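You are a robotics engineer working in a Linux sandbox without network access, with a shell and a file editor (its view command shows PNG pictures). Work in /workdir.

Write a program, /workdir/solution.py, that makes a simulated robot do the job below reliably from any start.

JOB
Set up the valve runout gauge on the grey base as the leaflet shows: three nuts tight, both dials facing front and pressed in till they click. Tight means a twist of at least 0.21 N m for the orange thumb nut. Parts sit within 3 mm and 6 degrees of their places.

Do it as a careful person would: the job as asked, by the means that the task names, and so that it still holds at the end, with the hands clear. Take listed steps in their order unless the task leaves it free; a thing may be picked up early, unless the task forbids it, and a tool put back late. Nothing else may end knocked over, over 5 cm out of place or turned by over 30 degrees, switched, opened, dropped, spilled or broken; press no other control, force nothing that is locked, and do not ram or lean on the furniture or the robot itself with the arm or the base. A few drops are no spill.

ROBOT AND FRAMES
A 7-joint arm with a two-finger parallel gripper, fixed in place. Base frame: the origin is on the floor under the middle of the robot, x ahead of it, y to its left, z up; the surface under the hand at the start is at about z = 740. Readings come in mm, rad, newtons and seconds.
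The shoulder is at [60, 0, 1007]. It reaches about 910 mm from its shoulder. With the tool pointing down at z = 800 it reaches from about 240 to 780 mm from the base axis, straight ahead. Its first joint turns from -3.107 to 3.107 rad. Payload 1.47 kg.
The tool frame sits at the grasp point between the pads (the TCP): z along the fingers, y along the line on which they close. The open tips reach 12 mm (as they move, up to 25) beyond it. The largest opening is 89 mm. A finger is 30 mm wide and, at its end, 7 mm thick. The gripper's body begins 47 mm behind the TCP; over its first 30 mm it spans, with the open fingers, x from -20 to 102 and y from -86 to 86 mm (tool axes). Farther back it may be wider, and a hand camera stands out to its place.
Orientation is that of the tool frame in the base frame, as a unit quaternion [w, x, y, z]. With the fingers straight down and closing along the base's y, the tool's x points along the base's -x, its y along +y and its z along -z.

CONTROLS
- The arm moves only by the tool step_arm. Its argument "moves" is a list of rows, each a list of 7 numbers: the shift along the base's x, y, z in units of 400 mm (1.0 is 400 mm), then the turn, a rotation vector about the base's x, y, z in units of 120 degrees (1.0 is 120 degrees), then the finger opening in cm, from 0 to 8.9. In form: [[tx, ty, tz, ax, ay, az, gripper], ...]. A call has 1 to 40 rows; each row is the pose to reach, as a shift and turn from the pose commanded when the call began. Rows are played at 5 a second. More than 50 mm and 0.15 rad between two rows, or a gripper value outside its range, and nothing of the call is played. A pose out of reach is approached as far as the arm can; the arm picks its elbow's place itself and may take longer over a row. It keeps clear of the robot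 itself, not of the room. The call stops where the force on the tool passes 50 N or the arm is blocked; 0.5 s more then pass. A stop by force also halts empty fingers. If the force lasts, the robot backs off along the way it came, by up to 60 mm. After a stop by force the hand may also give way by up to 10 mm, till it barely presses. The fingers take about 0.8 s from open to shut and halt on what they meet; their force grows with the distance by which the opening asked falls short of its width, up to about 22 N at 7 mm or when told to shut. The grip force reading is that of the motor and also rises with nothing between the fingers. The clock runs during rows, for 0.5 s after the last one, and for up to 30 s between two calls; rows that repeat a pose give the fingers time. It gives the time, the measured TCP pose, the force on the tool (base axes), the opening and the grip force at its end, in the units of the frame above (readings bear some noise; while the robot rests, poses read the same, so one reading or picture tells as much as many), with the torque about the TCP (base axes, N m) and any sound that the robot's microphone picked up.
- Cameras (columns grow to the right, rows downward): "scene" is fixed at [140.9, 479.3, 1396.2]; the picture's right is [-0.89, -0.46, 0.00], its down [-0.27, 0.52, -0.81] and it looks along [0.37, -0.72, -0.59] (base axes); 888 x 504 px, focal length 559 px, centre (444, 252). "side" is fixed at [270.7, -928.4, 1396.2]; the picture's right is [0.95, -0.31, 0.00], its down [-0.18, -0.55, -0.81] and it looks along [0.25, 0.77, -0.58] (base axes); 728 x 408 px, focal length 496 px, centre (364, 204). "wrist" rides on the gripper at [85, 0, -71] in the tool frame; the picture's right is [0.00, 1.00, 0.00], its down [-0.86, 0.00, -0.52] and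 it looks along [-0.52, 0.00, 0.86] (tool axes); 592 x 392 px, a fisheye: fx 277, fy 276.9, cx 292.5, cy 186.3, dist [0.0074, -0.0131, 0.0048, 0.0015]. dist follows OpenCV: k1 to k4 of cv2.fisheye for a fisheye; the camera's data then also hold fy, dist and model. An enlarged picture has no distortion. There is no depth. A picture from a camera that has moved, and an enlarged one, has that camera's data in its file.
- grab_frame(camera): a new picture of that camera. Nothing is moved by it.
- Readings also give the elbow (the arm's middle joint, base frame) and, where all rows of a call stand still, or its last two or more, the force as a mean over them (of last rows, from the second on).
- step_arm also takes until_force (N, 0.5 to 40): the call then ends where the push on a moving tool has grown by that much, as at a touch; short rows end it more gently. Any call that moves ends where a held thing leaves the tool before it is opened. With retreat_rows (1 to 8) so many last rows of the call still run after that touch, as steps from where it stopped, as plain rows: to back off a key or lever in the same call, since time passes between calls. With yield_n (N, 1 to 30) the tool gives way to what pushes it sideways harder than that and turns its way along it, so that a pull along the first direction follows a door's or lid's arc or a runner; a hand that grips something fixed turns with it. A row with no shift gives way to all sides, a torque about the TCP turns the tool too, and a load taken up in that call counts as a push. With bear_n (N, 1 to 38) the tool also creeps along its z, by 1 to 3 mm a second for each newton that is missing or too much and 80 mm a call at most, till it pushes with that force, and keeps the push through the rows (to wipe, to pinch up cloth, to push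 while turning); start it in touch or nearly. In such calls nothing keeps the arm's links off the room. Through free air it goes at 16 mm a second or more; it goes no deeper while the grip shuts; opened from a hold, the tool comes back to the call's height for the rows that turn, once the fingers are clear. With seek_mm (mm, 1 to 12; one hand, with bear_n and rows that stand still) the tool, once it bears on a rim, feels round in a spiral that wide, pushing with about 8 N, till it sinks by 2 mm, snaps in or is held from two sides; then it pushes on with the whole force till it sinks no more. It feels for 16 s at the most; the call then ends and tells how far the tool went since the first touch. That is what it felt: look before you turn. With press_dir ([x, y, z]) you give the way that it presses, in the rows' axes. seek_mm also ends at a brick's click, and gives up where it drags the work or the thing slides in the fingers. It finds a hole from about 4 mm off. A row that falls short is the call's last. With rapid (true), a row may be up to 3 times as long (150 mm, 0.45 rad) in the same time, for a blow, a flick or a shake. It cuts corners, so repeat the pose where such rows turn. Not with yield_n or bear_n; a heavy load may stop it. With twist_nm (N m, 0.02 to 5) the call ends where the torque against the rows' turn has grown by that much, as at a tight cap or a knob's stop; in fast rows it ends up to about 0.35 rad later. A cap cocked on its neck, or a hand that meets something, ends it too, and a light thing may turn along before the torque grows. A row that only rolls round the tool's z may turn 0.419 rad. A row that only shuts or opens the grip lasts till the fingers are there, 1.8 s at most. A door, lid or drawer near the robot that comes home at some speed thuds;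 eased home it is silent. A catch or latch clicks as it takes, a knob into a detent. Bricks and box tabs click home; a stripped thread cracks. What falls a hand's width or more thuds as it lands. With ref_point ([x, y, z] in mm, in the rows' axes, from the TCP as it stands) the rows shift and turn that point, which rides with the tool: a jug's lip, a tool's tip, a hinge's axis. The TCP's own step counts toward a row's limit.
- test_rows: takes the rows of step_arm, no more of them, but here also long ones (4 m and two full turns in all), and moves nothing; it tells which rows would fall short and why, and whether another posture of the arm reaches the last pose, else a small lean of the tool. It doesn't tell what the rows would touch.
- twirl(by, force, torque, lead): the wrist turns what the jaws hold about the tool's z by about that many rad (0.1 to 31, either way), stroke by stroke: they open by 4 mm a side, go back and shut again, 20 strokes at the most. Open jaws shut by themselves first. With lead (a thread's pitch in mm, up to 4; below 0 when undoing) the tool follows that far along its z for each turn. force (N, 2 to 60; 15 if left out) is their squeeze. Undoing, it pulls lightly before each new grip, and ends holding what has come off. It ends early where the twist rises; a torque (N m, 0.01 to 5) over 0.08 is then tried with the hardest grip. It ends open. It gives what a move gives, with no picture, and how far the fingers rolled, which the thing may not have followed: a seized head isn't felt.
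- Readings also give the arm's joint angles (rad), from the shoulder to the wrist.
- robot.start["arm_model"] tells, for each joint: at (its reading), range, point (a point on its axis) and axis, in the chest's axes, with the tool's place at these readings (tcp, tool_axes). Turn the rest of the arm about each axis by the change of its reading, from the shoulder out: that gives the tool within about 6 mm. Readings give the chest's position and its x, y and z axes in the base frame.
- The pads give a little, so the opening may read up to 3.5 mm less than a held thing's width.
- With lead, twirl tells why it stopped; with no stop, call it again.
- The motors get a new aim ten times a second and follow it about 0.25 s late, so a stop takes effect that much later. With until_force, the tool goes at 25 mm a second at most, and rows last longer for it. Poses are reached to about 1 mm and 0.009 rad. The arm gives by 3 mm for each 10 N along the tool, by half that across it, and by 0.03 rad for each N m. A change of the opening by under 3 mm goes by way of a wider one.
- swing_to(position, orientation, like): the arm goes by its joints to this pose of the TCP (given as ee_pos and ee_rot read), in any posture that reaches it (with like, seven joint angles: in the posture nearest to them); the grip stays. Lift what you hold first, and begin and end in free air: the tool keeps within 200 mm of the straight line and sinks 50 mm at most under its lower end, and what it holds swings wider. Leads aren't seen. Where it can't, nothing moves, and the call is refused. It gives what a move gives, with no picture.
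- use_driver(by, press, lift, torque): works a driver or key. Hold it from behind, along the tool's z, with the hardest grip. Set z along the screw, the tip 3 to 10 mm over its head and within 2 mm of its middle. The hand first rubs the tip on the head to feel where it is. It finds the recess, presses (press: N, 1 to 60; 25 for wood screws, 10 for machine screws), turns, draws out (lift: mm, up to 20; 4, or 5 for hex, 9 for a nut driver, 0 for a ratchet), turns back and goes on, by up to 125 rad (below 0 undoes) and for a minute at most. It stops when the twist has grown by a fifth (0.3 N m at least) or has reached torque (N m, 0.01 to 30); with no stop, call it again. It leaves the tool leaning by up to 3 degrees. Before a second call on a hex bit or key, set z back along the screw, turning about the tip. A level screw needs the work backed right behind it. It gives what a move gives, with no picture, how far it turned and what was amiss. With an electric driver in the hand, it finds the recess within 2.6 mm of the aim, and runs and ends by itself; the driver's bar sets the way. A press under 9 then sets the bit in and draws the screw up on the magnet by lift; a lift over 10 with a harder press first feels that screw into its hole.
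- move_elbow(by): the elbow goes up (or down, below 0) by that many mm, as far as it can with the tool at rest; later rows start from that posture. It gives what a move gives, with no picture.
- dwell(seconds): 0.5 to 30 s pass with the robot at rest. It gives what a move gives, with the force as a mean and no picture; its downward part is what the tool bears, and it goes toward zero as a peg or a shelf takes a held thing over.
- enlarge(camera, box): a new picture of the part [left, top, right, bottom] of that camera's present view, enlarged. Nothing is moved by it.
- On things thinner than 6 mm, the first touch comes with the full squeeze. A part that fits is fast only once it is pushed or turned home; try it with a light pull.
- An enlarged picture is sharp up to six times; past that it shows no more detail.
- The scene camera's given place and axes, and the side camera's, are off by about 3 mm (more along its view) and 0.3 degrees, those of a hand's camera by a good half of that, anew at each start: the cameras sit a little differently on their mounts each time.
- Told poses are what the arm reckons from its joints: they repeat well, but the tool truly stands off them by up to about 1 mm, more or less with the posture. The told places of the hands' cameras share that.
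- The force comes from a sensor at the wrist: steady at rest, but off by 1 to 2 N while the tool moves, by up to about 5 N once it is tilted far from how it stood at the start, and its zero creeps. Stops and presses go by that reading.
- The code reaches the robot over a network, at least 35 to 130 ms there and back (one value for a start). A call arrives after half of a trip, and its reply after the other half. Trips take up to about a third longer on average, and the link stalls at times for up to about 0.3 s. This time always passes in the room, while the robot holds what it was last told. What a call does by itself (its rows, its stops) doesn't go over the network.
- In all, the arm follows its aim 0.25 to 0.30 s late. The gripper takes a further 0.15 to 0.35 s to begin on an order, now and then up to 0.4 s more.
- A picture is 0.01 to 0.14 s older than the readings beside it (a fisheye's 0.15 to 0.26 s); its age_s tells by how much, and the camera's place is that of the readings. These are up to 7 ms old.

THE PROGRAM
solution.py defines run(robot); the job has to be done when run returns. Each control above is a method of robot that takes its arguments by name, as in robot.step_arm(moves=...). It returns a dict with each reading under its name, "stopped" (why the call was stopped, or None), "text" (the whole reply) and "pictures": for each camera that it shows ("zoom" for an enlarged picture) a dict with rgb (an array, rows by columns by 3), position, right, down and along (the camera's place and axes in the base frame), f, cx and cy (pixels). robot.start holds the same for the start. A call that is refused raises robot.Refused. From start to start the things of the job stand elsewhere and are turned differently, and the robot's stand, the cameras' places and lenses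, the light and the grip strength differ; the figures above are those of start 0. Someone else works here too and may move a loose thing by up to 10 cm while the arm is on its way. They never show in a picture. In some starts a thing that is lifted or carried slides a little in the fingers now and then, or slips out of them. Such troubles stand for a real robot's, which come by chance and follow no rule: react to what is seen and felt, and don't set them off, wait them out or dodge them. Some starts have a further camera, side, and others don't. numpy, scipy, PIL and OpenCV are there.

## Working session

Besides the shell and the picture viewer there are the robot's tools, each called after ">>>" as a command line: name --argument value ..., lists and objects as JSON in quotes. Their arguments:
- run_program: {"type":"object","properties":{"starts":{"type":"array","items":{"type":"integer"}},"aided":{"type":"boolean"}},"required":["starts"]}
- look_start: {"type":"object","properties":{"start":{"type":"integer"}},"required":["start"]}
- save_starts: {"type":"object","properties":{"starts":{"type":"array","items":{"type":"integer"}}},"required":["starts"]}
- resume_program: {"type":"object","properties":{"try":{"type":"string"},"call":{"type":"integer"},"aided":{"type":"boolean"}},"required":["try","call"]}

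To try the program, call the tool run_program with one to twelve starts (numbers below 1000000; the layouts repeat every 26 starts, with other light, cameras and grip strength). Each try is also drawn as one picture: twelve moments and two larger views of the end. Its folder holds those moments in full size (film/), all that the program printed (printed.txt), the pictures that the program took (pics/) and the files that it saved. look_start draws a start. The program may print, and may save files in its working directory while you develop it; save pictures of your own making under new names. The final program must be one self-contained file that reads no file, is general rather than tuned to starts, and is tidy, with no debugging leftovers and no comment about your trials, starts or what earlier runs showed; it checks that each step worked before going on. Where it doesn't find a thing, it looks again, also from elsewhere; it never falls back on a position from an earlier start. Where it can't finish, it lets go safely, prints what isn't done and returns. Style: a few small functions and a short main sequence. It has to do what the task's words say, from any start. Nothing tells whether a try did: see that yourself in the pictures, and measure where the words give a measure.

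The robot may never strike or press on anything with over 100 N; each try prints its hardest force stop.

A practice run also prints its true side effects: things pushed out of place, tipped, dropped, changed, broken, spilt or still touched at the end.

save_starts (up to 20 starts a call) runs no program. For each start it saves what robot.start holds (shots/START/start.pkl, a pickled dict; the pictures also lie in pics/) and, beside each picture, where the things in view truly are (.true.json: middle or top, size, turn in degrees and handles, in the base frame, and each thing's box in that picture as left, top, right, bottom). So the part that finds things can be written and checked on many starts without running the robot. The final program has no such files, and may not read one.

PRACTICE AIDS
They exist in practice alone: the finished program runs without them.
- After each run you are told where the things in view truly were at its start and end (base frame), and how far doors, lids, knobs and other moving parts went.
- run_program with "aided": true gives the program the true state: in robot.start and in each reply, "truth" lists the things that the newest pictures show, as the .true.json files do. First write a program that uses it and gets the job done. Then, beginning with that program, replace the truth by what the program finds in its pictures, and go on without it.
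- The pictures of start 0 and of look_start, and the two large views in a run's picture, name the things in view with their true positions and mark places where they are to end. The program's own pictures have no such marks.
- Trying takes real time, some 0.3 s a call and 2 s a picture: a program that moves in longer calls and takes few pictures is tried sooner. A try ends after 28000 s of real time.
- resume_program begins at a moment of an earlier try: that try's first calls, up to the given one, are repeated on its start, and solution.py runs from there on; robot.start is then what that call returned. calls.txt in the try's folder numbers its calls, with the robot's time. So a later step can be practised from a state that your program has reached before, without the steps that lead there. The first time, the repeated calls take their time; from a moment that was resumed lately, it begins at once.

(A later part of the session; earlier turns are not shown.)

```bash
cd /workdir && cat src/d_arm.py src/e_plan.py
```

```text
# ---------------------------------------------------------------- the arm's reach and bulk

SHOULDER = np.array([60.0, 0.0, 1007.0])
REACH = 641.0
DOWN = turn(X, 180)
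CAMERA = shift(85, 0, -71) @ turn(Y, -31.1) @ turn(Z, 90)


def fingertip(gap):
    """How far the fingers reach beyond the TCP."""
    return math.sqrt(55 ** 2 - (gap / 2 - 9) ** 2) - 30


def hand_boxes(width, gap):
    """Low and high corners of the boxes that hold the hand's half at +y, from width to gap."""
    h, tip = gap / 2, fingertip(width)
    return np.array([
        ((-16, h, tip - 39), (16, h + 7, tip)), ((-7.5, h, tip - 45), (7.5, h + 14, tip - 8)),
        ((-14, h - 2, tip - 60), (14, h + 24, tip - 41)),
        ((-14, h - 12, tip - 85), (14, h + 34, tip - 49)),
        ((-7, 30, -95), (7, min(h + 51, 87), tip - 58 - gap / 8)),
        ((-20, -52, -80), (31, 52, -45)), ((-38, -52, -150), (38, 52, -76)),
        ((-53, -53, -280), (53, 53, -140)), ((-56, -18, -120), (0, 18, -77)),
        ((74, -22, -96), (110, 22, -62)), ((30, -15, -126), (90, 15, -85))])


@functools.lru_cache(None)
def fingers(gap):
    return Shape([box(*corners.T) * (1, side, 1) for corners in hand_boxes(gap, gap)[:6]
                  for side in (-1, 1)], spacing=50)


def wrists(tools):
    """For tool poses: the wrist's centre, its distance from the shoulder, its bend and its roll."""
    x, y, z, tcp = np.moveaxis(tools[..., :3, :], -1, 0)
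    flange = tcp - 247 * z - SHOULDER
    unit = lambda v: v / (norm(v, axis=-1, keepdims=True) + 1e-9)
    across = lambda v: unit(v - (v * z).sum(-1, keepdims=True) * z)
    outward = unit(flange * (1, 1, 0))
    offset = across(outward + 0.5 * Z * (z * outward).sum(-1, keepdims=True).clip(0))
    wrist = flange - 76 * offset
    far = norm(wrist, axis=-1)
    pitch = (np.arcsin(wrist[..., 2] / far) - 0.22
             - np.arccos(np.clip((far ** 2 + 34700) / (702 * far), -1, 1)))[..., None]
    forearm = np.cos(pitch) * unit(wrist * (1, 1, 0)) + np.sin(pitch) * Z
    return (wrist + SHOULDER, far, np.arccos(np.clip((forearm * z).sum(-1), -1, 1)),
            np.arctan2(-(offset * y).sum(-1), (offset * x).sum(-1)))


def strain(tools):
    """How hard the arm finds these poses; infinite where it can't reach them."""
    _, far, bend, roll = wrists(tools)
    lean = np.degrees(np.arccos(np.clip(-tools[..., 2, 2], -1, 1)))
    cost = ((lean / 38) ** 2 + np.clip((far - 610) / 30, 0, None) + np.clip(2 - bend / 0.25, 0, None)
            + np.clip((abs(roll) - 2.6) / 0.4, 0, None))
    beyond = (far > REACH) | (far < 230) | (lean > 68) | ((abs(roll) > 2.95) & (far > 600))
    return np.where(beyond, np.inf, cost)


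def within_reach(T):
    """T, drawn toward the shoulder as far as the arm needs it."""
    for _ in range(4):
        wrist, far = wrists(T)[:2]
        inward = (SHOULDER - wrist) * (1, 1, 0)
        T = shift(inward / norm(inward) * max(far - REACH - 2, 0)) @ T
    return T


def box_distance(points, boxes):
    outside = np.maximum(np.maximum(boxes[:, 0] - points[:, None], points[:, None] - boxes[:, 1]), 0)
    return math.sqrt(np.einsum("ijk,ijk->ij", outside, outside).min(initial=1e4))


def bench_room(tools, boxes):
    """The height of the hand's lowest corner above the bench."""
    up = tools[..., 2, :3] * 1.0
    up[..., 1] = -abs(up[..., 1])
    lowest = up @ boxes.mean(1).T - abs(up) @ np.ptp(boxes, axis=1).T / 2
    return np.minimum(lowest.min(-1) + tools[..., 2, 3], wrists(tools)[0][..., 2] - 62) - BENCH


def room(tool, boxes, points, enough=20.0):
    """The least distance between the hand and the points, counted up to enough."""
    local = (points - tool[:3, 3]) @ tool[:3, :3]
    local[:, 1] = abs(local[:, 1])
    near = ((local > boxes.min((0, 1)) - enough) & (local < boxes.max((0, 1)) + enough)).all(1)
    return min(box_distance(local[near], boxes), enough)


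def to_polar(T):
    """A pose as bearing, radius and height about the shoulder, lean (two numbers) and roll."""
    x, y = T[:2, 3] - SHOULDER[:2]
    local = turn(Z, -math.degrees(math.atan2(y, x))) @ T
    axis = np.cross(-Z, local[:3, 2])
    lean = axis * math.atan2(norm(axis), -local[2, 2]) / (norm(axis) + 1e-12)
    upright = inv(nudged(DOWN, np.r_[0, 0, 0, lean])) @ local
    return np.r_[math.atan2(y, x), math.hypot(x, y), T[2, 3], lean[:2],
                 math.atan2(upright[1, 0], upright[0, 0])]


def from_polar(polar):
    bearing, radius, height, lean_x, lean_y, roll = polar
    local = nudged(DOWN, np.r_[radius, 0, height, lean_x, lean_y, 0]) @ turn(Z, math.degrees(roll))
    return shift(SHOULDER[:2], 0) @ turn(Z, math.degrees(bearing)) @ local


def sweep(*corners):
    """Poses, one for each row, along straight lines between polar corners."""
    poses = []
    for a, b in zip(corners, corners[1:]):
        marks = [from_polar(a + (b - a) * k / 12) for k in range(13)]
        steps = np.array([difference(B, A) for A, B in zip(marks, marks[1:])])
        count = 12 * max(norm(steps[:, :3], axis=1).max() / 42, norm(steps[:, 3:], axis=1).max() / 0.14)
        count = math.ceil(count - 1e-3)
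        poses += [within_reach(from_polar(a + (b - a) * (k + 1) / count)) for k in range(count)]
    return poses


def line(start, goal, step=40.0):
    delta = difference(goal, start)
    count = max(1, math.ceil(norm(delta[:3]) / step), math.ceil(norm(delta[3:]) / 0.13))
    return [nudged(start, delta * (k + 1) / count) for k in range(count)]


# ---------------------------------------------------------------- planning grips and hand-overs

SPARE = 10.0        # how much wider than a thing the fingers open
HOVER = 60.0        # how far short of a grip the hand stops to look
HAND_OVER = 4.0     # the cost of setting a thing down and taking it again

# Where the pads may bear: closing axis, width, and the middle and half sides of the patch.
PINCHES = {
    "vee": [(Y, 14, (0, 0, 14), (22, 0, 13)), (X, 44, (0, 0, 15), (0, 7, 15))],
    "stop": [(X, 44, (0, 0, 13), (0, 7, 11)), (Y, 23, (0, 0, 26), (2, 0, 2))],
    "valve": [(X, 7, (0, 5, 0), (0, 26, 0))],
    "roller": [(Y, 20, (-3, 0, 9), (12, 0, 9)), (X, 82, (16, 0, 11), (0, 1, 1))],
    "arm": [(Y, 22, (-15, 0, 7), (38, 0, 7))],
    "nut": [(Y, 28, (0, 0, 8), (0, 0, 8))],
    "black": [(Y, 20, (0, 0, 44), (0, 0, 22))],
    "brass": [(Y, 20, (0, 0, 32), (0, 0, 20))],
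    "dial": [(Y, 42, (-2, 0, 0), (6, 0, 0)), (X, 17, (0, 0, 0), (0, 10, 10))]}
ROUND_THE_BEZEL = [turn(X, angle) for angle in (15, -15, 30, -30, 45, -45)]

# A place for a thing: its pose, the thing that bears it, how far it slides in from above,
# and whether it is the thing's seat in the gauge.
Place = collections.namedtuple("Place", "pose owner lift final", defaults=(None, 0, False))
# Tool poses in a thing's frame, with the thing's width, the fingers' opening and a cost for each.
Grips = collections.namedtuple("Grips", "poses widths openings costs")
# One carry: the tool's pose for taking the thing, the thing's pose in the hand, and where it goes.
Step = collections.namedtuple("Step", "cost thing tool held width opening place")


@functools.lru_cache(None)
def grips(kind):
    """All good tool poses for holding a thing of the kind, in the thing's frame."""
    found = []
    for axis, width, middle, half in PINCHES[kind]:
        patch = np.array(list(itertools.product(*(np.linspace(-h, h, h + 1) for h in half)))) + middle
        tip, boxes = fingertip(width), hand_boxes(width, width + SPARE)
        for roll, angle in itertools.product((0, 180), range(0, 360, 15)):
            facing = shift(middle) @ turn(axis, angle) @ turn(Z, roll + 90 * axis[0])
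            for bite, offset in itertools.product((-7, -4, -1, 2, 5, 8, 11, 15, 20), (0, -5, 5, -10, 10)):
                tool = facing @ shift(offset, 0, bite - tip)
                x, _, z = apply(inv(tool), patch).T
                depth = np.minimum(16 - abs(x), 19.5 - abs(z - tip + 19.5))
                if depth.max() > 4 and room(tool, boxes, SHAPES[kind].skin, 3) > 2:
                    borne = patch[depth > 0]
                    cost = (6 / (2 + norm(borne.std(0))) + norm(borne.mean(0) - middle) / 12
                            + max(0, 9 - depth.max()) / 3 + abs(offset) / 30)
                    found.append((tool, width, min(width + SPARE, 89), cost + 4 * (width > 70)))
    if kind == "dial":
        found += [(spin @ tool, 42, opening, cost + 0.6) for tool, width, opening, cost in found
                  for spin in ROUND_THE_BEZEL if width == 42 and cost < 2.2
                  and room(spin @ tool, hand_boxes(width, opening), SHAPES[kind].skin, 3) > 2]
    return Grips(*map(np.array, zip(*found)))


def tightness(gap, least):
    return np.where(gap < least, np.inf, np.clip((least + 3.5 - gap) / 1.9, 0, None) ** 2)


def prospects(kind, ways, place):
    """The tool's poses and their costs on an empty bench, for each twin and grip at the place."""
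    tools = place.pose @ np.array(TWINS[kind])[:, None] @ ways.poses
    cost = np.where(tools[..., 2, 2] < -0.37, ways.costs, np.inf)
    if kind == "nut" and place.lift:
        off_axis = norm(apply(inv(place.pose), tools[..., :3, 3])[..., :2], axis=-1)
        cost[(tools[..., 2, 2] > -0.995) | (off_axis > 2.5)] = np.inf
    for width, opening in set(zip(ways.widths, ways.openings)):
        some = np.isfinite(cost) & (ways.widths == width)
        cost[some] += tightness(bench_room(tools[some], hand_boxes(width, opening)), 1.5)
    some = np.isfinite(cost)
    cost[some] += np.maximum(strain(tools[some]), strain(shift(0, 0, place.lift + 5) @ tools[some]))
    return tools, cost


def surroundings(points, centre):
    """The points near centre, thinned out where only the bulk of the hand can come."""
    far = norm(points - centre, axis=1)
    return np.vstack([points[far < 70], thinned(points[(far >= 70) & (far < 380)], 7)])


def crowding(tool, width, opening, points):
    """The cost of the hand's nearness to the points, on its way in along the tool's z."""
    boxes = hand_boxes(width, opening)
    boxes[:, 0, 2] -= HOVER
    boxes[5:] += np.array([-2, 2])[:, None]
    cost = tightness(room(tool, boxes, points, 5), 1.0)
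    return cost + tightness(norm(points - wrists(tool)[0], axis=1).min(initial=99), 66) if cost < 9 else np.inf


def cheapest_chain(table, ends):
    """The cheapest way from place 0 to one of the ends, as its cost and a list of (place, grip)."""
    left = np.where(ends, 0, np.inf)
    for _ in range(4 if len(table) > 2 else 1):
        onward = table + left[:, None]
        onward[0] = np.inf
        totals = table + onward.min(0)
        left = np.where(ends, 0, totals.min(1) + HAND_OVER)
    chain, place = [], 0
    while np.isfinite(left[0]) and not ends[place]:
        way = totals[place].argmin()
        chain += [(place, way), (onward[:, way].argmin(), way)]
        place = chain[-1][0]
    return left[0], chain


def first_step(thing, ways, places, ends, points):
    """Plans from the first of the places to an end, testing for room only what the plan uses."""
    tools, costs = map(np.array, zip(*(prospects(thing.kind, ways, place) for place in places)))
    table, tested, near = costs.min(1), set(), {}
    while True:
        cost, chain = cheapest_chain(table, np.array(ends))
        chain = [(place, costs[place, :, way].argmin(), way) for place, way in chain]
        if tested.issuperset(chain):
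            break
        for place, twin, way in set(chain) - tested:
            if place not in near:
                near[place] = surroundings(points, apply(places[place].pose, thing.shape.centre))
            costs[place, twin, way] += crowding(
                tools[place, twin, way], ways.widths[way], ways.openings[way], near[place])
            table[place, way] = costs[place, :, way].min()
        tested.update(chain)
    if not chain:
        return None
    take, give, way = tools[chain[0]], tools[chain[1]], chain[0][2]
    held = inv(take) @ places[0].pose
    log("plan", thing.kind, cost, "steps", len(chain) // 2, "tested", len(tested), "w", ways.widths[way], ways.openings[way], "polar", np.degrees(to_polar(take)[3:]).round(), np.degrees(to_polar(give)[3:]).round(), "grip", ways.poses[way][:3, 3].round())  # DEV
    return Step(cost, thing, take, held, ways.widths[way], ways.openings[way],
                places[chain[1][0]]._replace(pose=give @ held))


def free_spot(thing, scene):
    """A spot of the bench that is easy to reach and far from everything but the thing."""
    spots = np.mgrid[380:640:10, -280:281:10].reshape(2, -1).T + (0, scene.base.centre[1])
    free = np.minimum(cKDTree(scene.points(thing)[:, :2]).query(spots)[0], 120)
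    return spots[np.argmax(free - abs(norm(spots - SHOULDER[:2], axis=1) - 450) / 6)]


def resting_places(thing, scene):
    """Places where the thing may be set down for a while: on the free bench, or in the holder."""
    spot, others = free_spot(thing, scene), cKDTree(scene.points(thing))
    lies = LYING[thing.kind][:1 if thing.kind == "valve" else 3 if thing.kind in ("arm", "roller") else 2]
    poses = [shift(spot, 0) @ T for lie in lies for T in headings(thing.kind, laid(thing.kind, lie), 12)]
    places = [Place(T) for T in poses if others.query(apply(T, thing.shape.skin[::9]))[0].min() > 8]
    for holder in scene.of_kind("holder") if thing.kind == "dial" else ():
        for pose in holder.pose @ np.array(KEEPERS["dial"][1]):
            if all(norm(other.centre - pose[:3, 3]) > 40 for other in scene.others(thing, holder)):
                places.append(Place(pose, holder, 36))
    return places


def plan_to_seat(thing, seat, scene):
    """The first step of the easiest way to the seat, with changes of grip if they are needed."""
    ways, points, places = grips(thing.kind), scene.points(thing), [Place(thing.pose), seat]
    step = first_step(thing, ways, places, [False, True], points)
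    if step and step.cost < 2 * HAND_OVER + 4:
        return step
    places += resting_places(thing, scene)
    return first_step(thing, ways, places, [place is seat for place in places], points)


def plan_aside(thing, scene, ways, skew=0):
    """A step to a resting place. With a skew, the fingers come askew and turn it as they shut."""
    pose = shift(thing.centre) @ turn(Z, skew) @ shift(-thing.centre) @ thing.pose
    angle = math.radians(abs(skew))
    ways = ways._replace(openings=np.minimum(ways.openings / math.cos(angle) + 32 * math.tan(angle), 89))
    places = [Place(pose)] + resting_places(thing, scene)
    points = scene.points() if skew else scene.points(thing)
    return first_step(thing, ways, places, [place is not places[0] for place in places], points)


def next_step(kind, seat, scene):
    """Brings a part nearer to the seat, or out of a tight spot, or takes away what is in its way."""
    parts = [thing for thing in scene.of_kind(kind) if not thing.seated]
    if not parts:
        raise Mishap("it isn't on the bench")
    steps = [step for step in (plan_to_seat(thing, seat, scene) for thing in parts) if step]
    if steps:
        return min(steps, key=lambda step: (not scene.on_base(step.thing), step.cost))
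    neighbours = [thing for thing in scene.others(*parts) if thing.kind in PINCHES and not thing.seated
                  and any(cKDTree(part.skin).query(thing.skin)[0].min() < 25 for part in parts)]
    ways_out = ([(thing, 0) for thing in neighbours]
                + list(itertools.product(parts + neighbours, (20, -20, 35, -35, 50, -50))))
    for thing, skew in ways_out:
        if step := plan_aside(thing, scene, grips(thing.kind), skew):
            return step
    raise Mishap("the fingers can't get at it")


class Scene:
    """What is known to be on the bench, and where things were looked for in vain."""

    def __init__(self, base):
        self.base, self.things, self.clutter, self.misses = base, [base], np.zeros((0, 3)), []
        self.stale = True

    def of_kind(self, kind):
        return [thing for thing in self.things if thing.kind == kind]

    def others(self, *left_out):
        return [thing for thing in self.things if thing not in left_out]

    def points(self, *left_out):
        return np.vstack([self.clutter] + [thing.skin for thing in self.others(*left_out)])

    def on_base(self, thing):
        below = apply(inv(self.base.pose), [thing.centre]) * (1, 1, 0) - 8 * Z
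        return self.base.shape.holds(below, 10).any()

    def doubts(self, thing):
        """How often a close look failed to find such a thing at its place."""
        return sum(miss.kind == thing.kind and norm(miss.centre - thing.centre) < 6 for miss in self.misses)

    def open_seats(self):
        """The seats that are still empty, in the leaflet's order, as (kind, place)."""
        seats = []
        for kind, spot, lift in SEATS:
            pose = self.base.pose @ shift(spot)
            near = lambda thing: norm(thing.pose[:3, 3] - pose[:3, 3])
            if not any(thing.seated and near(thing) < 10 for thing in self.of_kind(kind)):
                arms = self.of_kind("arm") if kind == "dial" else []
                seats.append((kind, Place(pose, min(arms, key=near, default=self.base), lift, True)))
        return seats
```

```bash
cd /workdir && cat src/f_hand.py src/g_survey.py src/z_main.py
```

```text
# ---------------------------------------------------------------- moving and looking

class Mishap(Exception):
    """A step went wrong and may be tried again."""


# A held thing, its pose in the tool's frame and its width between the pads.
Load = collections.namedtuple("Load", "thing pose width")


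class Hand:
    """The arm, its gripper and its camera."""

    def __init__(self, robot):
        self.robot, self.lens = robot, robot.start["pictures"]["wrist"]
        self.mount_error, self.balance, self.load, self.clicked = np.eye(4), None, None, False
        self.note(robot.start)
        self.opening = self.gap

    def note(self, reply):
        self.reply, self.gap = reply, reply["finger_gap"]
        self.joints, self.force = np.array(reply["joint angles"]), np.array(reply["contact_force"])
        self.tool = shift(reply["ee_pos"])
        self.tool[:3, :3] = Rotation.from_quat(np.roll(reply["ee_rot"], -1)).as_matrix()
        self.clicked |= bool(re.search("heard:.*(snap|click)", reply["text"]))
        if self.load and self.gap < self.load.width * 0.75 - 2:
            self.load = None
            raise Mishap("it slipped out of the fingers")

    def play(self, poses, rest=0, **options):
        """Runs through the poses; tells whether the arm got to the last one."""
        poses = list(poses) or [self.tool]
        poses += poses[-1:] * rest
        scale = np.repeat([400, math.radians(120)], 3)
        for first in range(0, len(poses), 40):
            part = poses[first:first + 40]
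            rows = [[*map(float, difference(T, self.tool) / scale), min(float(self.opening) / 10, 8.9)]
                    for T in part]
            self.note(self.robot.step_arm(moves=rows, **options))
            miss = difference(part[-1], self.tool)
            if self.reply["stopped"] or norm(miss[:3]) > 5 or norm(miss[3:]) > 0.06:
                return False
        return True

    def move(self, goal, step=40.0, **options):
        return self.play(line(self.tool, goal, step), **options)

    def grip(self, opening):
        self.opening, self.load = opening, None
        self.play([], rest=2)

    def untwist(self):
        """Brings the elbow back over the line from shoulder to wrist, high above the bench."""
        start = to_polar(self.tool)
        top = np.r_[start[:2], max(start[2], 1000), start[3:]]
        self.play(sweep(start, top, np.r_[top[0], min(top[1], 520), top[2:]]))
        posture = [float(start[0]), 0.3, 0, 1.6, 0, 1.2, float(wrists(self.tool)[3])]
        if self.tool[2, 3] > 950:
            with contextlib.suppress(self.robot.Refused):
                self.note(self.robot.swing_to(position=self.reply["ee_pos"],
                                              orientation=self.reply["ee_rot"], like=posture))

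    def routes(self, goal):
        """Ways to goal as (up, across, down), the lowest and straightest first."""
        start, end = to_polar(self.tool), to_polar(goal)
        wound = lambda angle, near: angle + math.tau * round((near - angle) / math.tau)
        start[5] = wound(start[5], self.joints[6] + self.joints[4] * max(math.cos(self.joints[5]), 0))
        roll = wrists(goal)[3]
        if abs(wound(roll, start[5])) < math.pi + 0.03:
            roll = wound(roll, start[5])
        end[5] = wound(end[5], roll)
        for rise, radius in sorted(itertools.product(range(0, 300, 25), (900, 600, 480)),
                                   key=lambda way: way[0] - way[1] / 4):
            height = min(max(start[2], end[2]) + rise, max(start[2], end[2], 1150))
            tops = [np.r_[p[0], r, height, p[3:]] for p in (start, end)
                    for r in (p[1], min(p[1], radius))]
            yield sweep(start, tops[0]), sweep(*tops[:2], *tops[:1:-1]), sweep(tops[2], end)

    def bulk(self, opening):
        """Boxes that hold the hand and its load while the fingers go to the opening."""
        gaps = sorted((self.gap, self.gap if self.load else opening))
        boxes = np.vstack([hand_boxes(0, gaps[1]), hand_boxes(0, gaps[0])[:4]])
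        if self.load:
            corners = apply(self.load.pose, self.load.thing.shape.vertices)
            corners = np.vstack([corners, corners * (1, -1, 1)])
            boxes = np.vstack([boxes, [(corners.min(0), corners.max(0))]])
        return boxes

    def travel(self, goal, points, opening=0):
        """Takes the hand to goal over everything on the bench; tells whether it got there."""
        for attempt in range(3):
            if attempt or abs(self.joints[2]) > (1.5 if self.load else 0.8):
                self.untwist()
            boxes = self.bulk(opening)
            up, across, down = next(
                (route for route in self.routes(goal)
                 if all(bench_room(T, boxes) > 15 and room(T, boxes, points) > 15 for T in route[1])),
                ([], [], []))
            if up and up[-1][2, 3] > self.tool[2, 3] + 2 and not self.play(up):
                continue
            self.opening = opening
            if self.play(across + across[-1:] + down, rest=4) and norm(difference(goal, self.tool)[:3]) < 30:
                return True
        return False

    def look(self, target=None, half=150):
        """A square picture of the hand camera about the target, half pixels to each side of it."""
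        middle = np.array([self.lens["cx"], self.lens["cy"]])
        if target is not None:
            sight = apply(inv(self.tool @ CAMERA), target)
            aside = norm(sight[:2]) + 1e-6
            middle += sight[:2] / aside * self.lens["f"] * math.atan2(aside, sight[2])
        middle = np.clip(middle, half, np.array(self.lens["rgb"].shape[1::-1]) - half).astype(int)
        reply = self.robot.enlarge(camera="wrist", box=np.r_[middle - half, middle + half].tolist())
        view = View(reply["pictures"]["zoom"], self.tool, self.gap, self.mount_error, self.balance)
        log("look", view=view)  # DEV
        self.balance = view.balance
        return view


def viewpoint(target, distance, heading, tilt):
    """The tool pose from which the hand camera looks at target; tilt 31 looks straight down."""
    return (shift(target) @ turn(Z, heading) @ DOWN @ turn(Y, tilt)
            @ shift(-apply(CAMERA, (0, 0, distance))))


def best_viewpoint(target, distance, inner):
    """An easy pose for a look at target from above, with the wrist toward the spot inner."""
    tilts, headings = np.mgrid[31:0:-10, 0:360:30].reshape(2, -1)
    tools = np.array([viewpoint(target, distance, h, t) for h, t in zip(headings, tilts)])
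    wrist, far = wrists(tools)[:2]
    cost = np.minimum(strain(tools), far / 50) + (31 - tilts) / 12 + norm(wrist[:, :2] - inner, axis=1) / 150
    return within_reach(tools[cost.argmin()])


# ---------------------------------------------------------------- surveying the bench

COUNTS = dict(holder=1, rest=1, vee=2, stop=1, arm=2, nut=3, roller=1, brass=1, dial=2, black=1, valve=1)
BARE, TAPE = ((33, 80), (0.11, 0.34), (0.3, 9)), ((38, 56), (0.3, 1), (0.62, 9))
WORKPLACE = 360.0   # how far the parts are laid out to either side of the base's middle
# The rounds of a survey: the spots to look at (x, and y from the base's middle), how things are
# taken to lie, and how sure a find has to be. The spots differ a little from survey to survey.
ROUNDS = [
    ([(460, -300), (700, -300), (720, -100), (460, -100), (460, 100), (720, 100), (700, 300), (460, 300)],
     (USUAL, ANY_SIDE), 0.75),
    ([(380, 200), (590, 300), (780, 200), (590, 0), (380, 0), (380, -200), (590, -300), (780, -200)],
     (USUAL, ANY_SIDE, ANYHOW), 0.58)]
RANDOM = np.random.default_rng(0)


def find_base(hand):
    """Finds the base, and how the hand camera truly sits."""
    for y in (0, -150, 150):
        hand.travel(best_viewpoint((600, y, BENCH), 510, (300, y)), np.zeros((0, 3)), 89)
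        views = [hand.look(half=170)]
        sure, pose = (search("base", views, []) or [(0, None)])[0]
        if sure > 0.75:
            break
    else:
        return None
    base = Thing("base", pose)
    for heading in (100, 0, -100):
        hand.travel(within_reach(viewpoint(apply(pose, (5, -30, 30)), 260, heading, 10)), base.skin, 89)
        views.append(hand.look())
    hand.mount_error = calibrate(base, views)
    log("base", base.pose, "mount", hand.mount_error)  # DEV
    return base


def surest(kind, found, scene):
    """Of the found (sureness, pose) pairs, the best ones for the things that the scene lacks."""
    rated, taken, picked = [], scene.of_kind(kind), []
    for sure, T in found:
        thing = Thing(kind, T)
        astray = abs(thing.centre[1] - scene.base.centre[1]) > WORKPLACE
        rated.append((sure - 0.2 * astray - 0.06 * scene.doubts(thing), thing))
    for sure, thing in ranked(rated):
        if len(taken) < COUNTS[kind] and not any(thing.overlaps(other) for other in taken):
            taken.append(thing)
            picked.append((sure, thing))
    return picked


def candidates(kind, scene, views, hints, manners):
    """The likeliest things of the kind, with their sureness. hints are poses to try first."""
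    keeper, places = KEEPERS.get(kind, (None, []))
    hints = hints + [thing.pose @ place for thing in scene.of_kind(keeper) for place in places]
    near = lambda T: best_views(views, apply(T, SHAPES[kind].centre))
    found = [judge(kind, T, near(T), scene.things, FLAT) for T in hints]
    lacking = COUNTS[kind] - len(scene.of_kind(kind))
    certain = lambda: sum(sure > 0.9 for sure, _ in surest(kind, found, scene)) == lacking
    for manner in manners:
        if not certain():
            found += search(kind, views, scene.things, manner)
        if not certain() and manner != USUAL:
            found += [propped(kind, sure, T, near(T), scene.things) for sure, T in ranked(found)[:5]]
    return surest(kind, found, scene)


def add_missing(scene, views, hints, manners, least):
    """Adds to the scene what it lacks and the views show."""
    for kind, count in COUNTS.items():
        if len(scene.of_kind(kind)) < count:
            poses = [thing.pose for thing in hints if thing.kind == kind]
            for sure, thing in candidates(kind, scene, views, poses, manners):
                log("found" if sure > least else "cand", kind, sure, thing.pose)  # DEV
                if sure > least:
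                    scene.things.append(thing)


def find_clutter(scene, views):
    """Points that fill whatever else stands on the bench: no view shows bare bench behind them."""
    middle = scene.base.centre[1]
    cells = np.mgrid[310:930:7, middle - 520:middle + 520:7, BENCH + 5:BENCH + 110:8].transpose(1, 2, 3, 0)
    free, strange = np.zeros((2, *cells.shape[:3]), bool)
    for view in views:
        pixels = view.project(cells)[0]
        shown, bare = view.shows(pixels), view.coloured(BARE) | view.coloured(TAPE)
        bare = cv2.morphologyEx(bare.astype(np.uint8), cv2.MORPH_OPEN, np.ones((5, 5))) > 0
        known = np.any([view.silhouette(thing.shape, thing.pose, 4) for thing in scene.things], axis=0)
        free |= shown & view.at(bare, pixels)
        strange |= shown & ~view.at(bare | known, pixels)
    filled = strange & ~free
    filled[..., 0] = cv2.morphologyEx(filled[..., 0].astype(np.uint8), cv2.MORPH_OPEN, np.ones((2, 2)))
    points = cells[np.logical_and.accumulate(filled, axis=2)]
    return points[cKDTree(scene.points()[:, :2]).query(points[:, :2])[0] > 9]


def mark_seated(scene, before):
    """Notes the parts that have fallen into their seats, and a valve that has stayed in its own."""
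    for kind, seat in scene.open_seats():
        if kind not in ("nut", "dial", "valve") or any(old.kind == kind and old.seated for old in before):
            for thing in scene.of_kind(kind):
                if thing.shape.holds(apply(inv(seat.pose), thing.skin), 2.5).all():
                    thing.pose, thing.seated = seat.pose, True


def survey(hand, scene):
    """Finds anew all that lies loose, the valve too till the roller holds it down."""
    points, middle, views = scene.points(), scene.base.centre[1], []
    clamped = any(roller.seated for roller in scene.of_kind("roller"))
    loose = [thing for thing in scene.things
             if thing.kind in COUNTS and (not thing.seated or thing.kind == "valve" and not clamped)]
    scene.things, scene.clutter = scene.others(*loose), np.zeros((0, 3))
    hints = loose + [Thing(kind, seat.pose) for kind, seat in scene.open_seats()[:1]]
    for spots, manners, least in ROUNDS:
        for x, y in spots + RANDOM.uniform(-20, 20, 2):
            hand.travel(best_viewpoint((x, middle + y, BENCH), 370, (500, middle)), points, 89)
            views.append(hand.look())
        if not scene.of_kind("leaflet"):
            scene.things.append(find_leaflet(scene.base, views))
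            log("leaflet", scene.things[-1].pose)  # DEV
        add_missing(scene, views, hints, manners, least)
        if all(len(scene.of_kind(kind)) == count for kind, count in COUNTS.items()):
            break
    mark_seated(scene, loose)
    scene.clutter = find_clutter(scene, views)
    log("clutter", len(scene.clutter))  # DEV


def run(robot):
    hand, tries, trouble = Hand(robot), collections.Counter(), "it doesn't stay in its place"
    base = find_base(hand)
    if not base:
        print("Nothing is fitted: the grey base isn't in sight.")
        return
    scene = Scene(base)
    while (seats := scene.open_seats()) and tries[len(seats)] < 10:
        tries[len(seats)] += 1
        try:
            advance(hand, scene)
        except (Mishap, robot.Refused) as mishap:
            trouble = str(mishap)
            log("MISHAP", trouble)  # DEV
    with contextlib.suppress(Mishap, robot.Refused):
        if hand.load:
            set_down(hand, scene)
    hand.move(within_reach(shift(0, 0, 100) @ hand.tool))
    if seats:
        print(f"Not fitted: {', '.join(kind for kind, _ in seats)} ({trouble}).")
```

```bash
cd /workdir && cat src/h_work.py; cat dev/m_dev.py dev/x_drop.py dev/build.py dev/t_cal2.py dev/sub.py
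```

```text
# ---------------------------------------------------------------- taking and setting parts

PITCH = 1.25                    # of the nuts' thread
TIGHT, ENOUGH = 0.32, 0.22      # the twist that a nut gets, and the least that will do (N m)
# How far short of its seat a part is set down, to be screwed or pushed home from there.
LEAD_IN = {"nut": (0, 0, 8), "valve": (0, 3, 0)}


def best_fit(shape, guesses, views, spread, margin, **options):
    """The fit from the first guess, unless another is better by a margin that grows with its distance."""
    first, share = fit(shape, guesses[0], views, spread, **options)
    fits = [fit(shape, guess, views, spread, **options) for guess in guesses[1:] if share < 0.93]

    def worth(pair):
        away = norm(apply(pair[0], shape.vertices) - apply(first, shape.vertices), axis=1).mean()
        return pair[1] - margin * min(away / 6 + 0.1, 1) - 0.002 * away

    return max([(first, share)] + fits, key=worth)


def side_views(hand, scene, thing):
    """A further view for the valve, which the gripping hand sees only along its stem."""
    if thing.kind != "valve":
        return []
    across = math.degrees(math.atan2(thing.pose[1, 0], thing.pose[0, 0]))
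    tools = np.array([viewpoint(thing.centre, 230, across + side, 0) for side in (0, 180)])
    hand.travel(within_reach(tools[np.argmin(wrists(tools)[1] + 50 * abs(wrists(tools)[3]))]), scene.points(), 89)
    return [hand.look(thing.centre)]


def confirm(scene, thing, views):
    """Corrects the pose of a loose thing by close views of it."""
    others = scene.others(thing)
    guesses = [shift(x, y, 0) @ thing.pose for x, y in itertools.product((0, -7, 7), repeat=2)]
    pose = best_fit(thing.shape, guesses, views, (4, 4, 0.7, 1, 1, 5), 0.04, blockers=solids(others))[0]
    sure, pose = judge(thing.kind, pose, views, others, (0.5,) * 6, (0.8,))
    if thing.kind == "dial":
        sure, pose = propped(thing.kind, sure, pose, views, others)
    log("confirm", thing.kind, sure, difference(pose, thing.pose), draw=[(thing.shape, pose)])  # DEV
    if sure < max(0.64, 0.8 - 0.08 * scene.doubts(thing)):
        scene.misses.append(thing)
        raise Mishap("it isn't where it was seen")
    thing.pose = pose


def find_in_hand(hand, view, margin=0.15):
    """Corrects the pose of the load, which may have slid or turned between the pads."""
    thing, held = hand.load[:2]
    pads = shift(0, 0, fingertip(hand.gap) - 8)
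    guesses = [hand.tool @ shift(x, 0, z) @ pads @ turn(Y, angle) @ inv(pads) @ held
               for x, z, angle in itertools.product((0, -7, 7), (0, -7, 7), (0, -14, 14))]
    twist = 0.4
    if thing.kind == "dial":
        twist, guesses = 3, guesses + [guesses[0] @ turn(X, angle) for angle in range(-15, 16, 5)]
    pose, share = best_fit(thing.shape, guesses, [view], (3, 0.5, 2, twist, 4, twist), margin, axes=hand.tool)
    log("held", share, difference(inv(hand.tool) @ pose, held), draw=[(thing.shape, pose)])  # DEV
    if share < 0.4:
        raise Mishap("it doesn't sit in the fingers as it should")
    thing.pose, hand.load = pose, hand.load._replace(pose=inv(hand.tool) @ pose)


def take(hand, scene, step):
    """Grips a thing as planned, unless it has moved so that a new plan is due."""
    thing, planned = step.thing, step.thing.pose
    views = side_views(hand, scene, thing)
    if not hand.travel(step.tool @ shift(0, 0, -HOVER), scene.points(), step.opening):
        raise Mishap("the hand didn't get to it")
    confirm(scene, thing, views + [hand.look(thing.centre)])
    tool = thing.pose @ inv(planned) @ step.tool
    if norm((tool - step.tool)[:3, 3]) > 4 or norm(rotvec(tool @ inv(step.tool))) > 0.1:
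        return
    above = tool @ shift(0, 0, 10 - HOVER)
    if hand.play(line(hand.tool, above) + line(above, tool, 5), rest=1, until_force=6):
        hand.grip(0)
    log("gripped", hand.gap, step.width, hand.force, difference(hand.tool, tool))  # DEV
    if hand.opening or not -3.5 < hand.gap - step.width < 2.5:
        let_go(hand, step.width)
        raise Mishap("the grip failed")
    slack = (inv(hand.tool) @ tool)[:3, 3] * (1, 0, 1)
    hand.load = Load(thing, shift(slack) @ step.held, step.width)


def let_go(hand, width):
    hand.grip(max(hand.opening, min(width + SPARE, 89)))
    hand.move(hand.tool @ shift(0, 0, -HOVER), 20, rest=4)


def comes_up(hand, height, force):
    """Lifts the load unless it resists that force; tells whether it came."""
    start = hand.tool
    hand.move(within_reach(shift(0, 0, height) @ start), min(height / 8, 5), rest=3, until_force=force)
    came = hand.tool[2, 3] - start[2, 3] > (0.7 * height if hand.reply["stopped"] else 4)
    if not came:
        hand.move(start, 2)
    return came


def line_up(hand, scene, place, margin):
    """Brings the load over the place and sees both. Returns the pose that the load is to take."""
    thing, owner, target = hand.load.thing, place.owner, place.pose
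    tool, points = target @ inv(hand.load.pose), scene.points(thing)
    if not hand.travel(within_reach(shift(0, 0, place.lift + 12) @ tool), points):
        raise Mishap("the hand didn't get to its place")
    view = hand.look(target[:3, 3] + place.lift * Z)
    if thing.kind != "valve":
        find_in_hand(hand, view, margin)
    if owner:
        seen, share = fit(owner.shape, owner.pose, [view], (1.5, 1.5, 1, 0.1, 0.1, 2), solids(scene.others(owner)))
        log("owner", share, difference(seen, owner.pose), draw=[(owner.shape, seen)])  # DEV
        if 0 < share < 0.45:
            raise Mishap("its place isn't as it was seen")
        mouth = target[:3, 3] + (place.lift - (61 if thing.kind == "dial" else 0)) * Z
        target = shift(apply(seen @ inv(owner.pose), mouth) - mouth) @ target
    tool, boxes = target @ inv(hand.load.pose), hand_boxes(hand.gap, hand.gap) + [[1], [-1]]
    if min(room(tool, boxes, points), bench_room(tool, boxes)) < 0.1 or wrists(tool)[1] > REACH + 6:
        raise Mishap("it has slid too far in the fingers")
    return target


def lower(hand, seated, lift, force):
    """Lowers the tool toward the pose seated while it makes headway; returns the height left."""
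    heights = np.r_[np.arange(lift + 2, max(lift - 6, 4), -1.5), np.arange(lift - 6, 4, -5),
                    np.arange(4, -4, -1.5)]
    free, left = hand.force, hand.tool[2, 3] - seated[2, 3]
    for _ in range(6):
        before = left
        hand.play([shift(0, 0, h) @ seated for h in heights[heights < left]], until_force=force)
        left = hand.tool[2, 3] - seated[2, 3]
        log("lowered", difference(hand.tool, seated), hand.force - free)  # DEV
        if left < 1.5 or before - left < 0.7:
            break
        seated = shift((hand.tool - seated)[:2, 3] + 0.15 * (hand.force - free)[:2], 0) @ seated
    return left


def slide_in(hand, target, lift):
    """Sets the load down at target, feeling for the way in if it stands on a rim."""
    seated, kind = target @ inv(hand.load.pose), hand.load.thing.kind
    hand.move(shift(0, 0, lift + 5) @ seated, rest=2)
    left = lower(hand, seated, lift, 7 if lift and kind not in LEAD_IN else 3)
    if left > max(2.2, lift - 6) and lift and kind != "valve":
        hand.play([], rest=2, bear_n=8, seek_mm=3, press_dir=[0, 0, -1])
        log("sought", difference(hand.tool, seated), hand.force)  # DEV
        left = lower(hand, shift((hand.tool - seated)[:2, 3], 0) @ seated, lift, 7)
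    return left if norm((hand.tool - seated)[:2, 3]) < 5.5 else math.inf


def start_thread(hand):
    """Starts the held nut on its thread by a turn under a light push, and tries it with a pull."""
    axis = shift((hand.tool @ hand.load.pose)[:3, 3])
    spun = lambda start, degrees: [axis @ turn(-Z, angle) @ inv(axis) @ start
                                   for angle in np.linspace(0, degrees, 2 + int(abs(degrees) / 7.5))[1:]]
    hand.play(spun(hand.tool, min(0, -60 - math.degrees(hand.joints[6]))))
    hand.play(spun(hand.tool, 200), bear_n=3)
    if comes_up(hand, 9, 8):
        raise Mishap("the thread didn't catch")


def tighten(hand, target):
    """Twirls the held nut down to target. If the strokes slip, a little less twist has to do."""
    axis = (hand.tool @ hand.load.pose)[:2, 3]
    hand.grip(38)
    for attempt in range(8):
        height = target[2, 3] + fingertip(28) + max(7.5, 12 - 2.3 * attempt)
        roll = math.degrees(math.atan2(hand.tool[1, 0], hand.tool[0, 0]))
        hand.move(shift(axis, height) @ turn(Z, roll) @ DOWN, rest=1)
        hand.note(hand.robot.twirl(by=31, force=15, torque=TIGHT, lead=PITCH))
        why = hand.reply["stopped"] or ""
        twist = TIGHT if "torque asked" in why else float((re.findall(r"([\d.]+) N m", why) or [0])[0])
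        if twist >= max(ENOUGH, min(TIGHT, 0.36 - 0.03 * attempt)):
            return True
    return False


def screw_on(hand, target):
    start_thread(hand)
    return tighten(hand, target)


def press_home(hand, target):
    """Presses the held dial into its collet till it clicks."""
    for force in (15, 28):
        if not hand.clicked:
            left = (hand.tool @ hand.load.pose - target)[2, 3]
            hand.move(shift(0, 0, -left - 12) @ hand.tool, 1.5, until_force=force)
            log("pressed", difference(hand.tool @ hand.load.pose, target))  # DEV
    return hand.clicked


def push_to_anvil(hand, target):
    """Slides the held valve along the vees till its tip touches the stop."""
    start = shift(0, 0, 0.7) @ hand.tool
    hand.play([start] + line(start, shift(-9 * target[:3, 1]) @ start, 0.7), until_force=3)
    log("pushed", difference(hand.tool, start), hand.force)  # DEV
    return True


def inspect(hand, scene, thing, place, home):
    """Looks where the thing has come to rest, and notes it as seated if it is home in its seat."""
    target, views = thing.pose, [hand.look(thing.centre)]
    views += side_views(hand, scene, thing) if place.final else []
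    guesses = [shift(0, 0, height) @ target for height in (0, 4, 8, 12)]
    spread = (1.5, 1.5, 3, 3, 3, 4) if thing.kind != "valve" or place.final else FLAT
    thing.pose, share = best_fit(thing.shape, guesses, views, spread, 0.1, blockers=solids(scene.others(thing)))
    miss = difference(thing.pose, target)
    log("inspect", share, miss, draw=[(thing.shape, thing.pose)])  # DEV
    if share < 0.7:
        raise Mishap("it isn't where it was put")
    if home and place.final and norm(miss[:3]) < 2.8 and norm(miss[3:]) < math.radians(6):
        thing.pose, thing.seated = place.pose, True


def put(hand, scene, place):
    """Sets the load in its place, screws or pushes it home if it needs that, and lets go."""
    thing, width = hand.load.thing, hand.load.width
    finish = place.final and {"nut": screw_on, "dial": press_home, "valve": push_to_anvil}.get(thing.kind)
    lead = shift(LEAD_IN.get(thing.kind, (0, 0, 0)) if place.final else (0, 0, 0))
    lift, hand.clicked = place.lift - lead[2, 3], False
    for margin in (0.15, 0.05, 0):
        target = line_up(hand, scene, place, margin)
        above = hand.tool[2, 3]
        left = slide_in(hand, target @ lead, lift)
        if left < (8 if finish is press_home else 4 if thing.kind == "valve" or not lift else 2.5):
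            break
        hand.move(shift(0, 0, above - hand.tool[2, 3]) @ hand.tool, 10)
    else:
        raise Mishap("it doesn't go in")
    home = finish(hand, target) if finish else True
    let_go(hand, width)
    thing.pose = target
    inspect(hand, scene, thing, place, home)


def leave_fast(hand, scene, place):
    """Lets go of a load that won't come up. In its seat, a dial has clicked and a nut is on its thread."""
    thing, width = hand.load.thing, hand.load.width
    home = place.final and thing.kind in ("nut", "dial") and norm((thing.pose - place.pose)[:3, 3]) < 12
    if home and thing.kind == "nut":
        home, thing.pose = tighten(hand, place.pose), shift(0, 0, (place.pose - thing.pose)[2, 3]) @ thing.pose
    let_go(hand, width)
    if not home:
        raise Mishap("it is stuck")
    inspect(hand, scene, thing, place, home)


def set_down(hand, scene):
    """Sets the load down on the free bench, in the grip it has."""
    thing, held, width = hand.load
    thing.pose, opening = hand.tool @ held, min(width + SPARE, 89)
    step = plan_aside(thing, scene, Grips(inv(held)[None], *np.array([[width], [opening], [0]])))
    if step and not step.place.owner:
        pose = step.place.pose
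    else:
        pose = laid(thing.kind, shift(-thing.pose[:3, 3]) @ thing.pose, 0, free_spot(thing, scene))
    tool = pose @ inv(held)
    hand.travel(shift(0, 0, 25) @ tool, scene.points(thing))
    hand.move(shift(0, 0, -8) @ tool, 2, until_force=4)
    let_go(hand, width)
    thing.pose = pose


def advance(hand, scene):
    """Does one carry toward the first empty seat. After a mishap the bench is surveyed anew."""
    if hand.load:
        set_down(hand, scene)
    if scene.stale:
        survey(hand, scene)
    scene.stale = True
    step = next_step(*scene.open_seats()[0], scene)
    take(hand, scene, step)
    if hand.load and comes_up(hand, 48, 15):
        if step.thing.kind != "valve":
            find_in_hand(hand, hand.look(hand.tool[:3, 3]))
        put(hand, scene, step.place)
    elif hand.load:
        leave_fast(hand, scene, step.place)
    scene.stale = False


# ---- development wrapper
import pickle, base64, time, traceback, os, resource
np.set_printoptions(precision=2, suppress=True, linewidth=200)
_S = dict(calls=0, view=None, rgb=None, file=None, t0=time.time())
def _fmt(a):
    if isinstance(a, np.ndarray) and a.shape == (4, 4):
        return '<%s %s>' % (a[:3, 3].round(1), Rotation.from_matrix(a[:3, :3]).as_rotvec(degrees=True).round(1))
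    if isinstance(a, np.ndarray) and a.shape == (6,):
        return '[%s | %s]' % (' '.join('%.2f' % x for x in a[:3]), ' '.join('%.2f' % x for x in np.degrees(a[3:])))
    if isinstance(a, float): return '%.2f' % a
    return str(a)
def log(*a, view=None, draw=None):
    if _S['file'] is None: _S['file'] = open('log.txt', 'w')
    print(_S['calls'], *map(_fmt, a), file=_S['file'], flush=True)
    if view is not None:
        _S['view'] = view; _S['pic'] = _S['calls']
        _S.setdefault('views', {})[_S['calls']] = dict(pose=view.pose, tool=view.tool, gap=_S['gap'], balance=view.balance, draw=[], truth=_S.get('truth'))
    if draw:
        names = {id(s): k for k, s in SHAPES.items()}
        _S['views'][_S['pic']]['draw'] += [(a[0], names[id(s)], T) for s, T in draw]
    if draw or view is not None: pickle.dump(_S['views'], open('views.pkl', 'wb'))
class Spy:
    def __init__(self, robot): self.robot, self.start, self.Refused = robot, robot.start, robot.Refused
    def __getattr__(self, name):
        def call(**k):
            r = getattr(self.robot, name)(**k); _S['calls'] += 1
            if 'finger_gap' in r: _S['gap'] = r['finger_gap']
            if r.get('truth') and name == 'enlarge': _S['truth'] = r['truth']
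            if name not in ('enlarge', 'test_rows'):
                extra = [l for l in r['text'].split('\n') if not l.startswith(('t:', 'ee_', 'contact_force', 'torque', 'finger_gap', 'grip_force', 'joint a', 'elbow', 'chest', 'joints allow', 'mean force'))]
                extra = [l.split('; the commanded')[0].replace('the force on the tool changed by as much as was asked', 'FORCE') for l in extra]
                log('   .', name, len(k.get('moves', [])), {a: b for a, b in k.items() if a != 'moves'} or '', 't', r['t'], r['ee_pos'], 'F', r['contact_force'], 'T', r['torque'], 'gap', r['finger_gap'], 'q', np.round(r['joint angles'], 1), ' '.join(extra))
            return r
        return call
_advance = advance
def advance(hand, scene):
    states = _S.setdefault('states', {}); index = len(states)
    states[index] = dict(call=_S['calls'], things=[(t.kind, t.pose, t.seated) for t in scene.things], clutter=scene.clutter,
        load=hand.load and (scene.things.index(hand.load.thing), hand.load.pose, hand.load.width),
        mount=hand.mount_error, balance=hand.balance, stale=scene.stale, opening=hand.opening, lens={k: v for k, v in hand.lens.items() if k != 'rgb'})
    pickle.dump(states, open('states.pkl', 'wb'))
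    log('=== state', index, scene.open_seats()[0][0], 'real', round(time.time() - _S['t0']), 'MB', resource.getrusage(0).ru_maxrss // 1000)
    try: _advance(hand, scene); _S['lost'] = 0
    except Mishap as m:
        _S['lost'] = _S.get('lost', 0) + ("on the bench" in str(m) or "get at it" in str(m))
        if _S['lost'] > 1: log('MISHAP', m); raise RuntimeError('given up')
        raise
_run = run
def run(robot):
    global find_base, SEATS, Scene
    _S['t0'] = time.time()
    if STATE:
        st = pickle.loads(base64.b64decode(STATE)); _S['calls'] = st['call']; _S['gap'] = robot.start['finger_gap']
        robot.start.setdefault('pictures', {})['wrist'] = dict(st['lens'], rgb=np.zeros((392, 592, 3)))
        def find_base(hand):
            things = [Thing(k, T) for k, T, _ in st['things']]
            for t, s in zip(things, st['things']): t.seated = s[2]
            scene = _Scene(things[0]); scene.things, scene.clutter = things, st['clutter']
            hand.mount_error, hand.balance, hand.opening, scene.stale = st['mount'], st['balance'], st['opening'], st.get('stale', False)
            if st.get('load'): hand.load = Load(things[st['load'][0]], *st['load'][1:])
            return scene
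        _Scene = Scene
        Scene = lambda base: base
    SEATS = SEATS[:LIMIT]
    try: _run(Spy(robot))
    except Exception: log(traceback.format_exc()); print(traceback.format_exc()[-200:])
    log('end real', round(time.time() - _S['t0']))


# ---- dev: lets go of parts on the way to their seats
import resource
_line_up, _dropped, _rng = line_up, set(), np.random.default_rng()
_DROP = [0.3]
def line_up(hand, scene, place, margin):
    key = len(scene.open_seats())
    if place.final and key not in _dropped:
        _dropped.add(key)
        if _rng.random() < _DROP[0]:
            play = hand.play
            def leaky(poses, rest=0, **k):
                if rest != 4: return play(poses, rest, **k)
                poses = list(poses)
                if len(poses) > 36: play(poses[:-30]); poses = poses[-30:]
                cut = max(0, len(poses) - int(_rng.integers(3, 9))); poses += poses[-1:] * 3
                scale = np.repeat([400, math.radians(120)], 3); w = hand.load.width
                rows = [[*map(float, difference(T, hand.tool) / scale), 0 if i < cut else (w + 14) / 10] for i, T in enumerate(poses)]
                hand.load = None; del hand.play
                hand.note(hand.robot.step_arm(moves=rows)); hand.opening = w + 14
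                raise Mishap('DROPPED ON PURPOSE')
            hand.play = leaky
    return _line_up(hand, scene, place, margin)
#!/usr/bin/env python3
# build.py            -> final program;  build.py dev [run_folder index] [limit=N] [extra=file]
import sys,glob,pickle,base64,subprocess
src=''.join(open(f).read() for f in sorted(glob.glob('/workdir/src/*.py')))
opts=dict(a.split('=') for a in sys.argv[1:] if '=' in a); args=[a for a in sys.argv[1:] if '=' not in a]
if args:
    state=None
    if len(args)>1:
        st=pickle.load(open(glob.glob(f'/workdir/runs/{args[1]}*')[0]+'/states.pkl','rb'))[int(args[2])]; state=base64.b64encode(pickle.dumps(st)); print('resume at call',st['call'])
    if 'extra' in opts: src+=open(opts['extra']).read()
    src+=open('/workdir/dev/m_dev.py').read()+f'STATE={state!r}\nLIMIT={opts.get("limit",99)}\n'
else:
    src=''.join(l for l in src.splitlines(True) if not l.rstrip().endswith('# DEV'))
open('/workdir/solution.py','w').write(src)
subprocess.run(['python3','-B','-c','import solution'],cwd='/workdir')
from shown import *
for name in sys.argv[1:]:
    r=Run(name); S=pickle.load(open(r.f+'/states.pkl','rb'))[0]; base=Thing('base',S['things'][0][1])
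    print(name,'mount',S['mount'][:3,3].round(1))
    for c in sorted(r.V)[:4]:
        v=r.view(c); j=json.load(open(r.pics[c][:-3]+'json')); v.pose=v.told@S['mount']
        T,s=fit(base.shape,base.pose,[v],(5,5,5,1,1,1)); d=difference(T@shift(base.shape.centre),base.pose@shift(base.shape.centre))
        print('  ',c,'f',j['f'],j['cx'],j['cy'],j['age_s'],'share %.2f'%s,d[:3].round(1),np.degrees(d[3:]).round(2),'cam',(inv(v.tool)@v.told)[:3,3].round(1),Rotation.from_matrix((inv(CAMERA)@inv(v.tool)@v.told)[:3,:3]).as_rotvec(degrees=True).round(1))
def sub(f,a,b):
    f='/workdir/src/'+f; s=open(f).read(); assert s.count(a)==1,(f,a,s.count(a)); open(f,'w').write(s.replace(a,b))
def between(f,a,b,new):
    f='/workdir/src/'+f; s=open(f).read(); i=s.index(a); j=s.index(b,i) if b else len(s); open(f,'w').write(s[:i]+new+s[j:])
```

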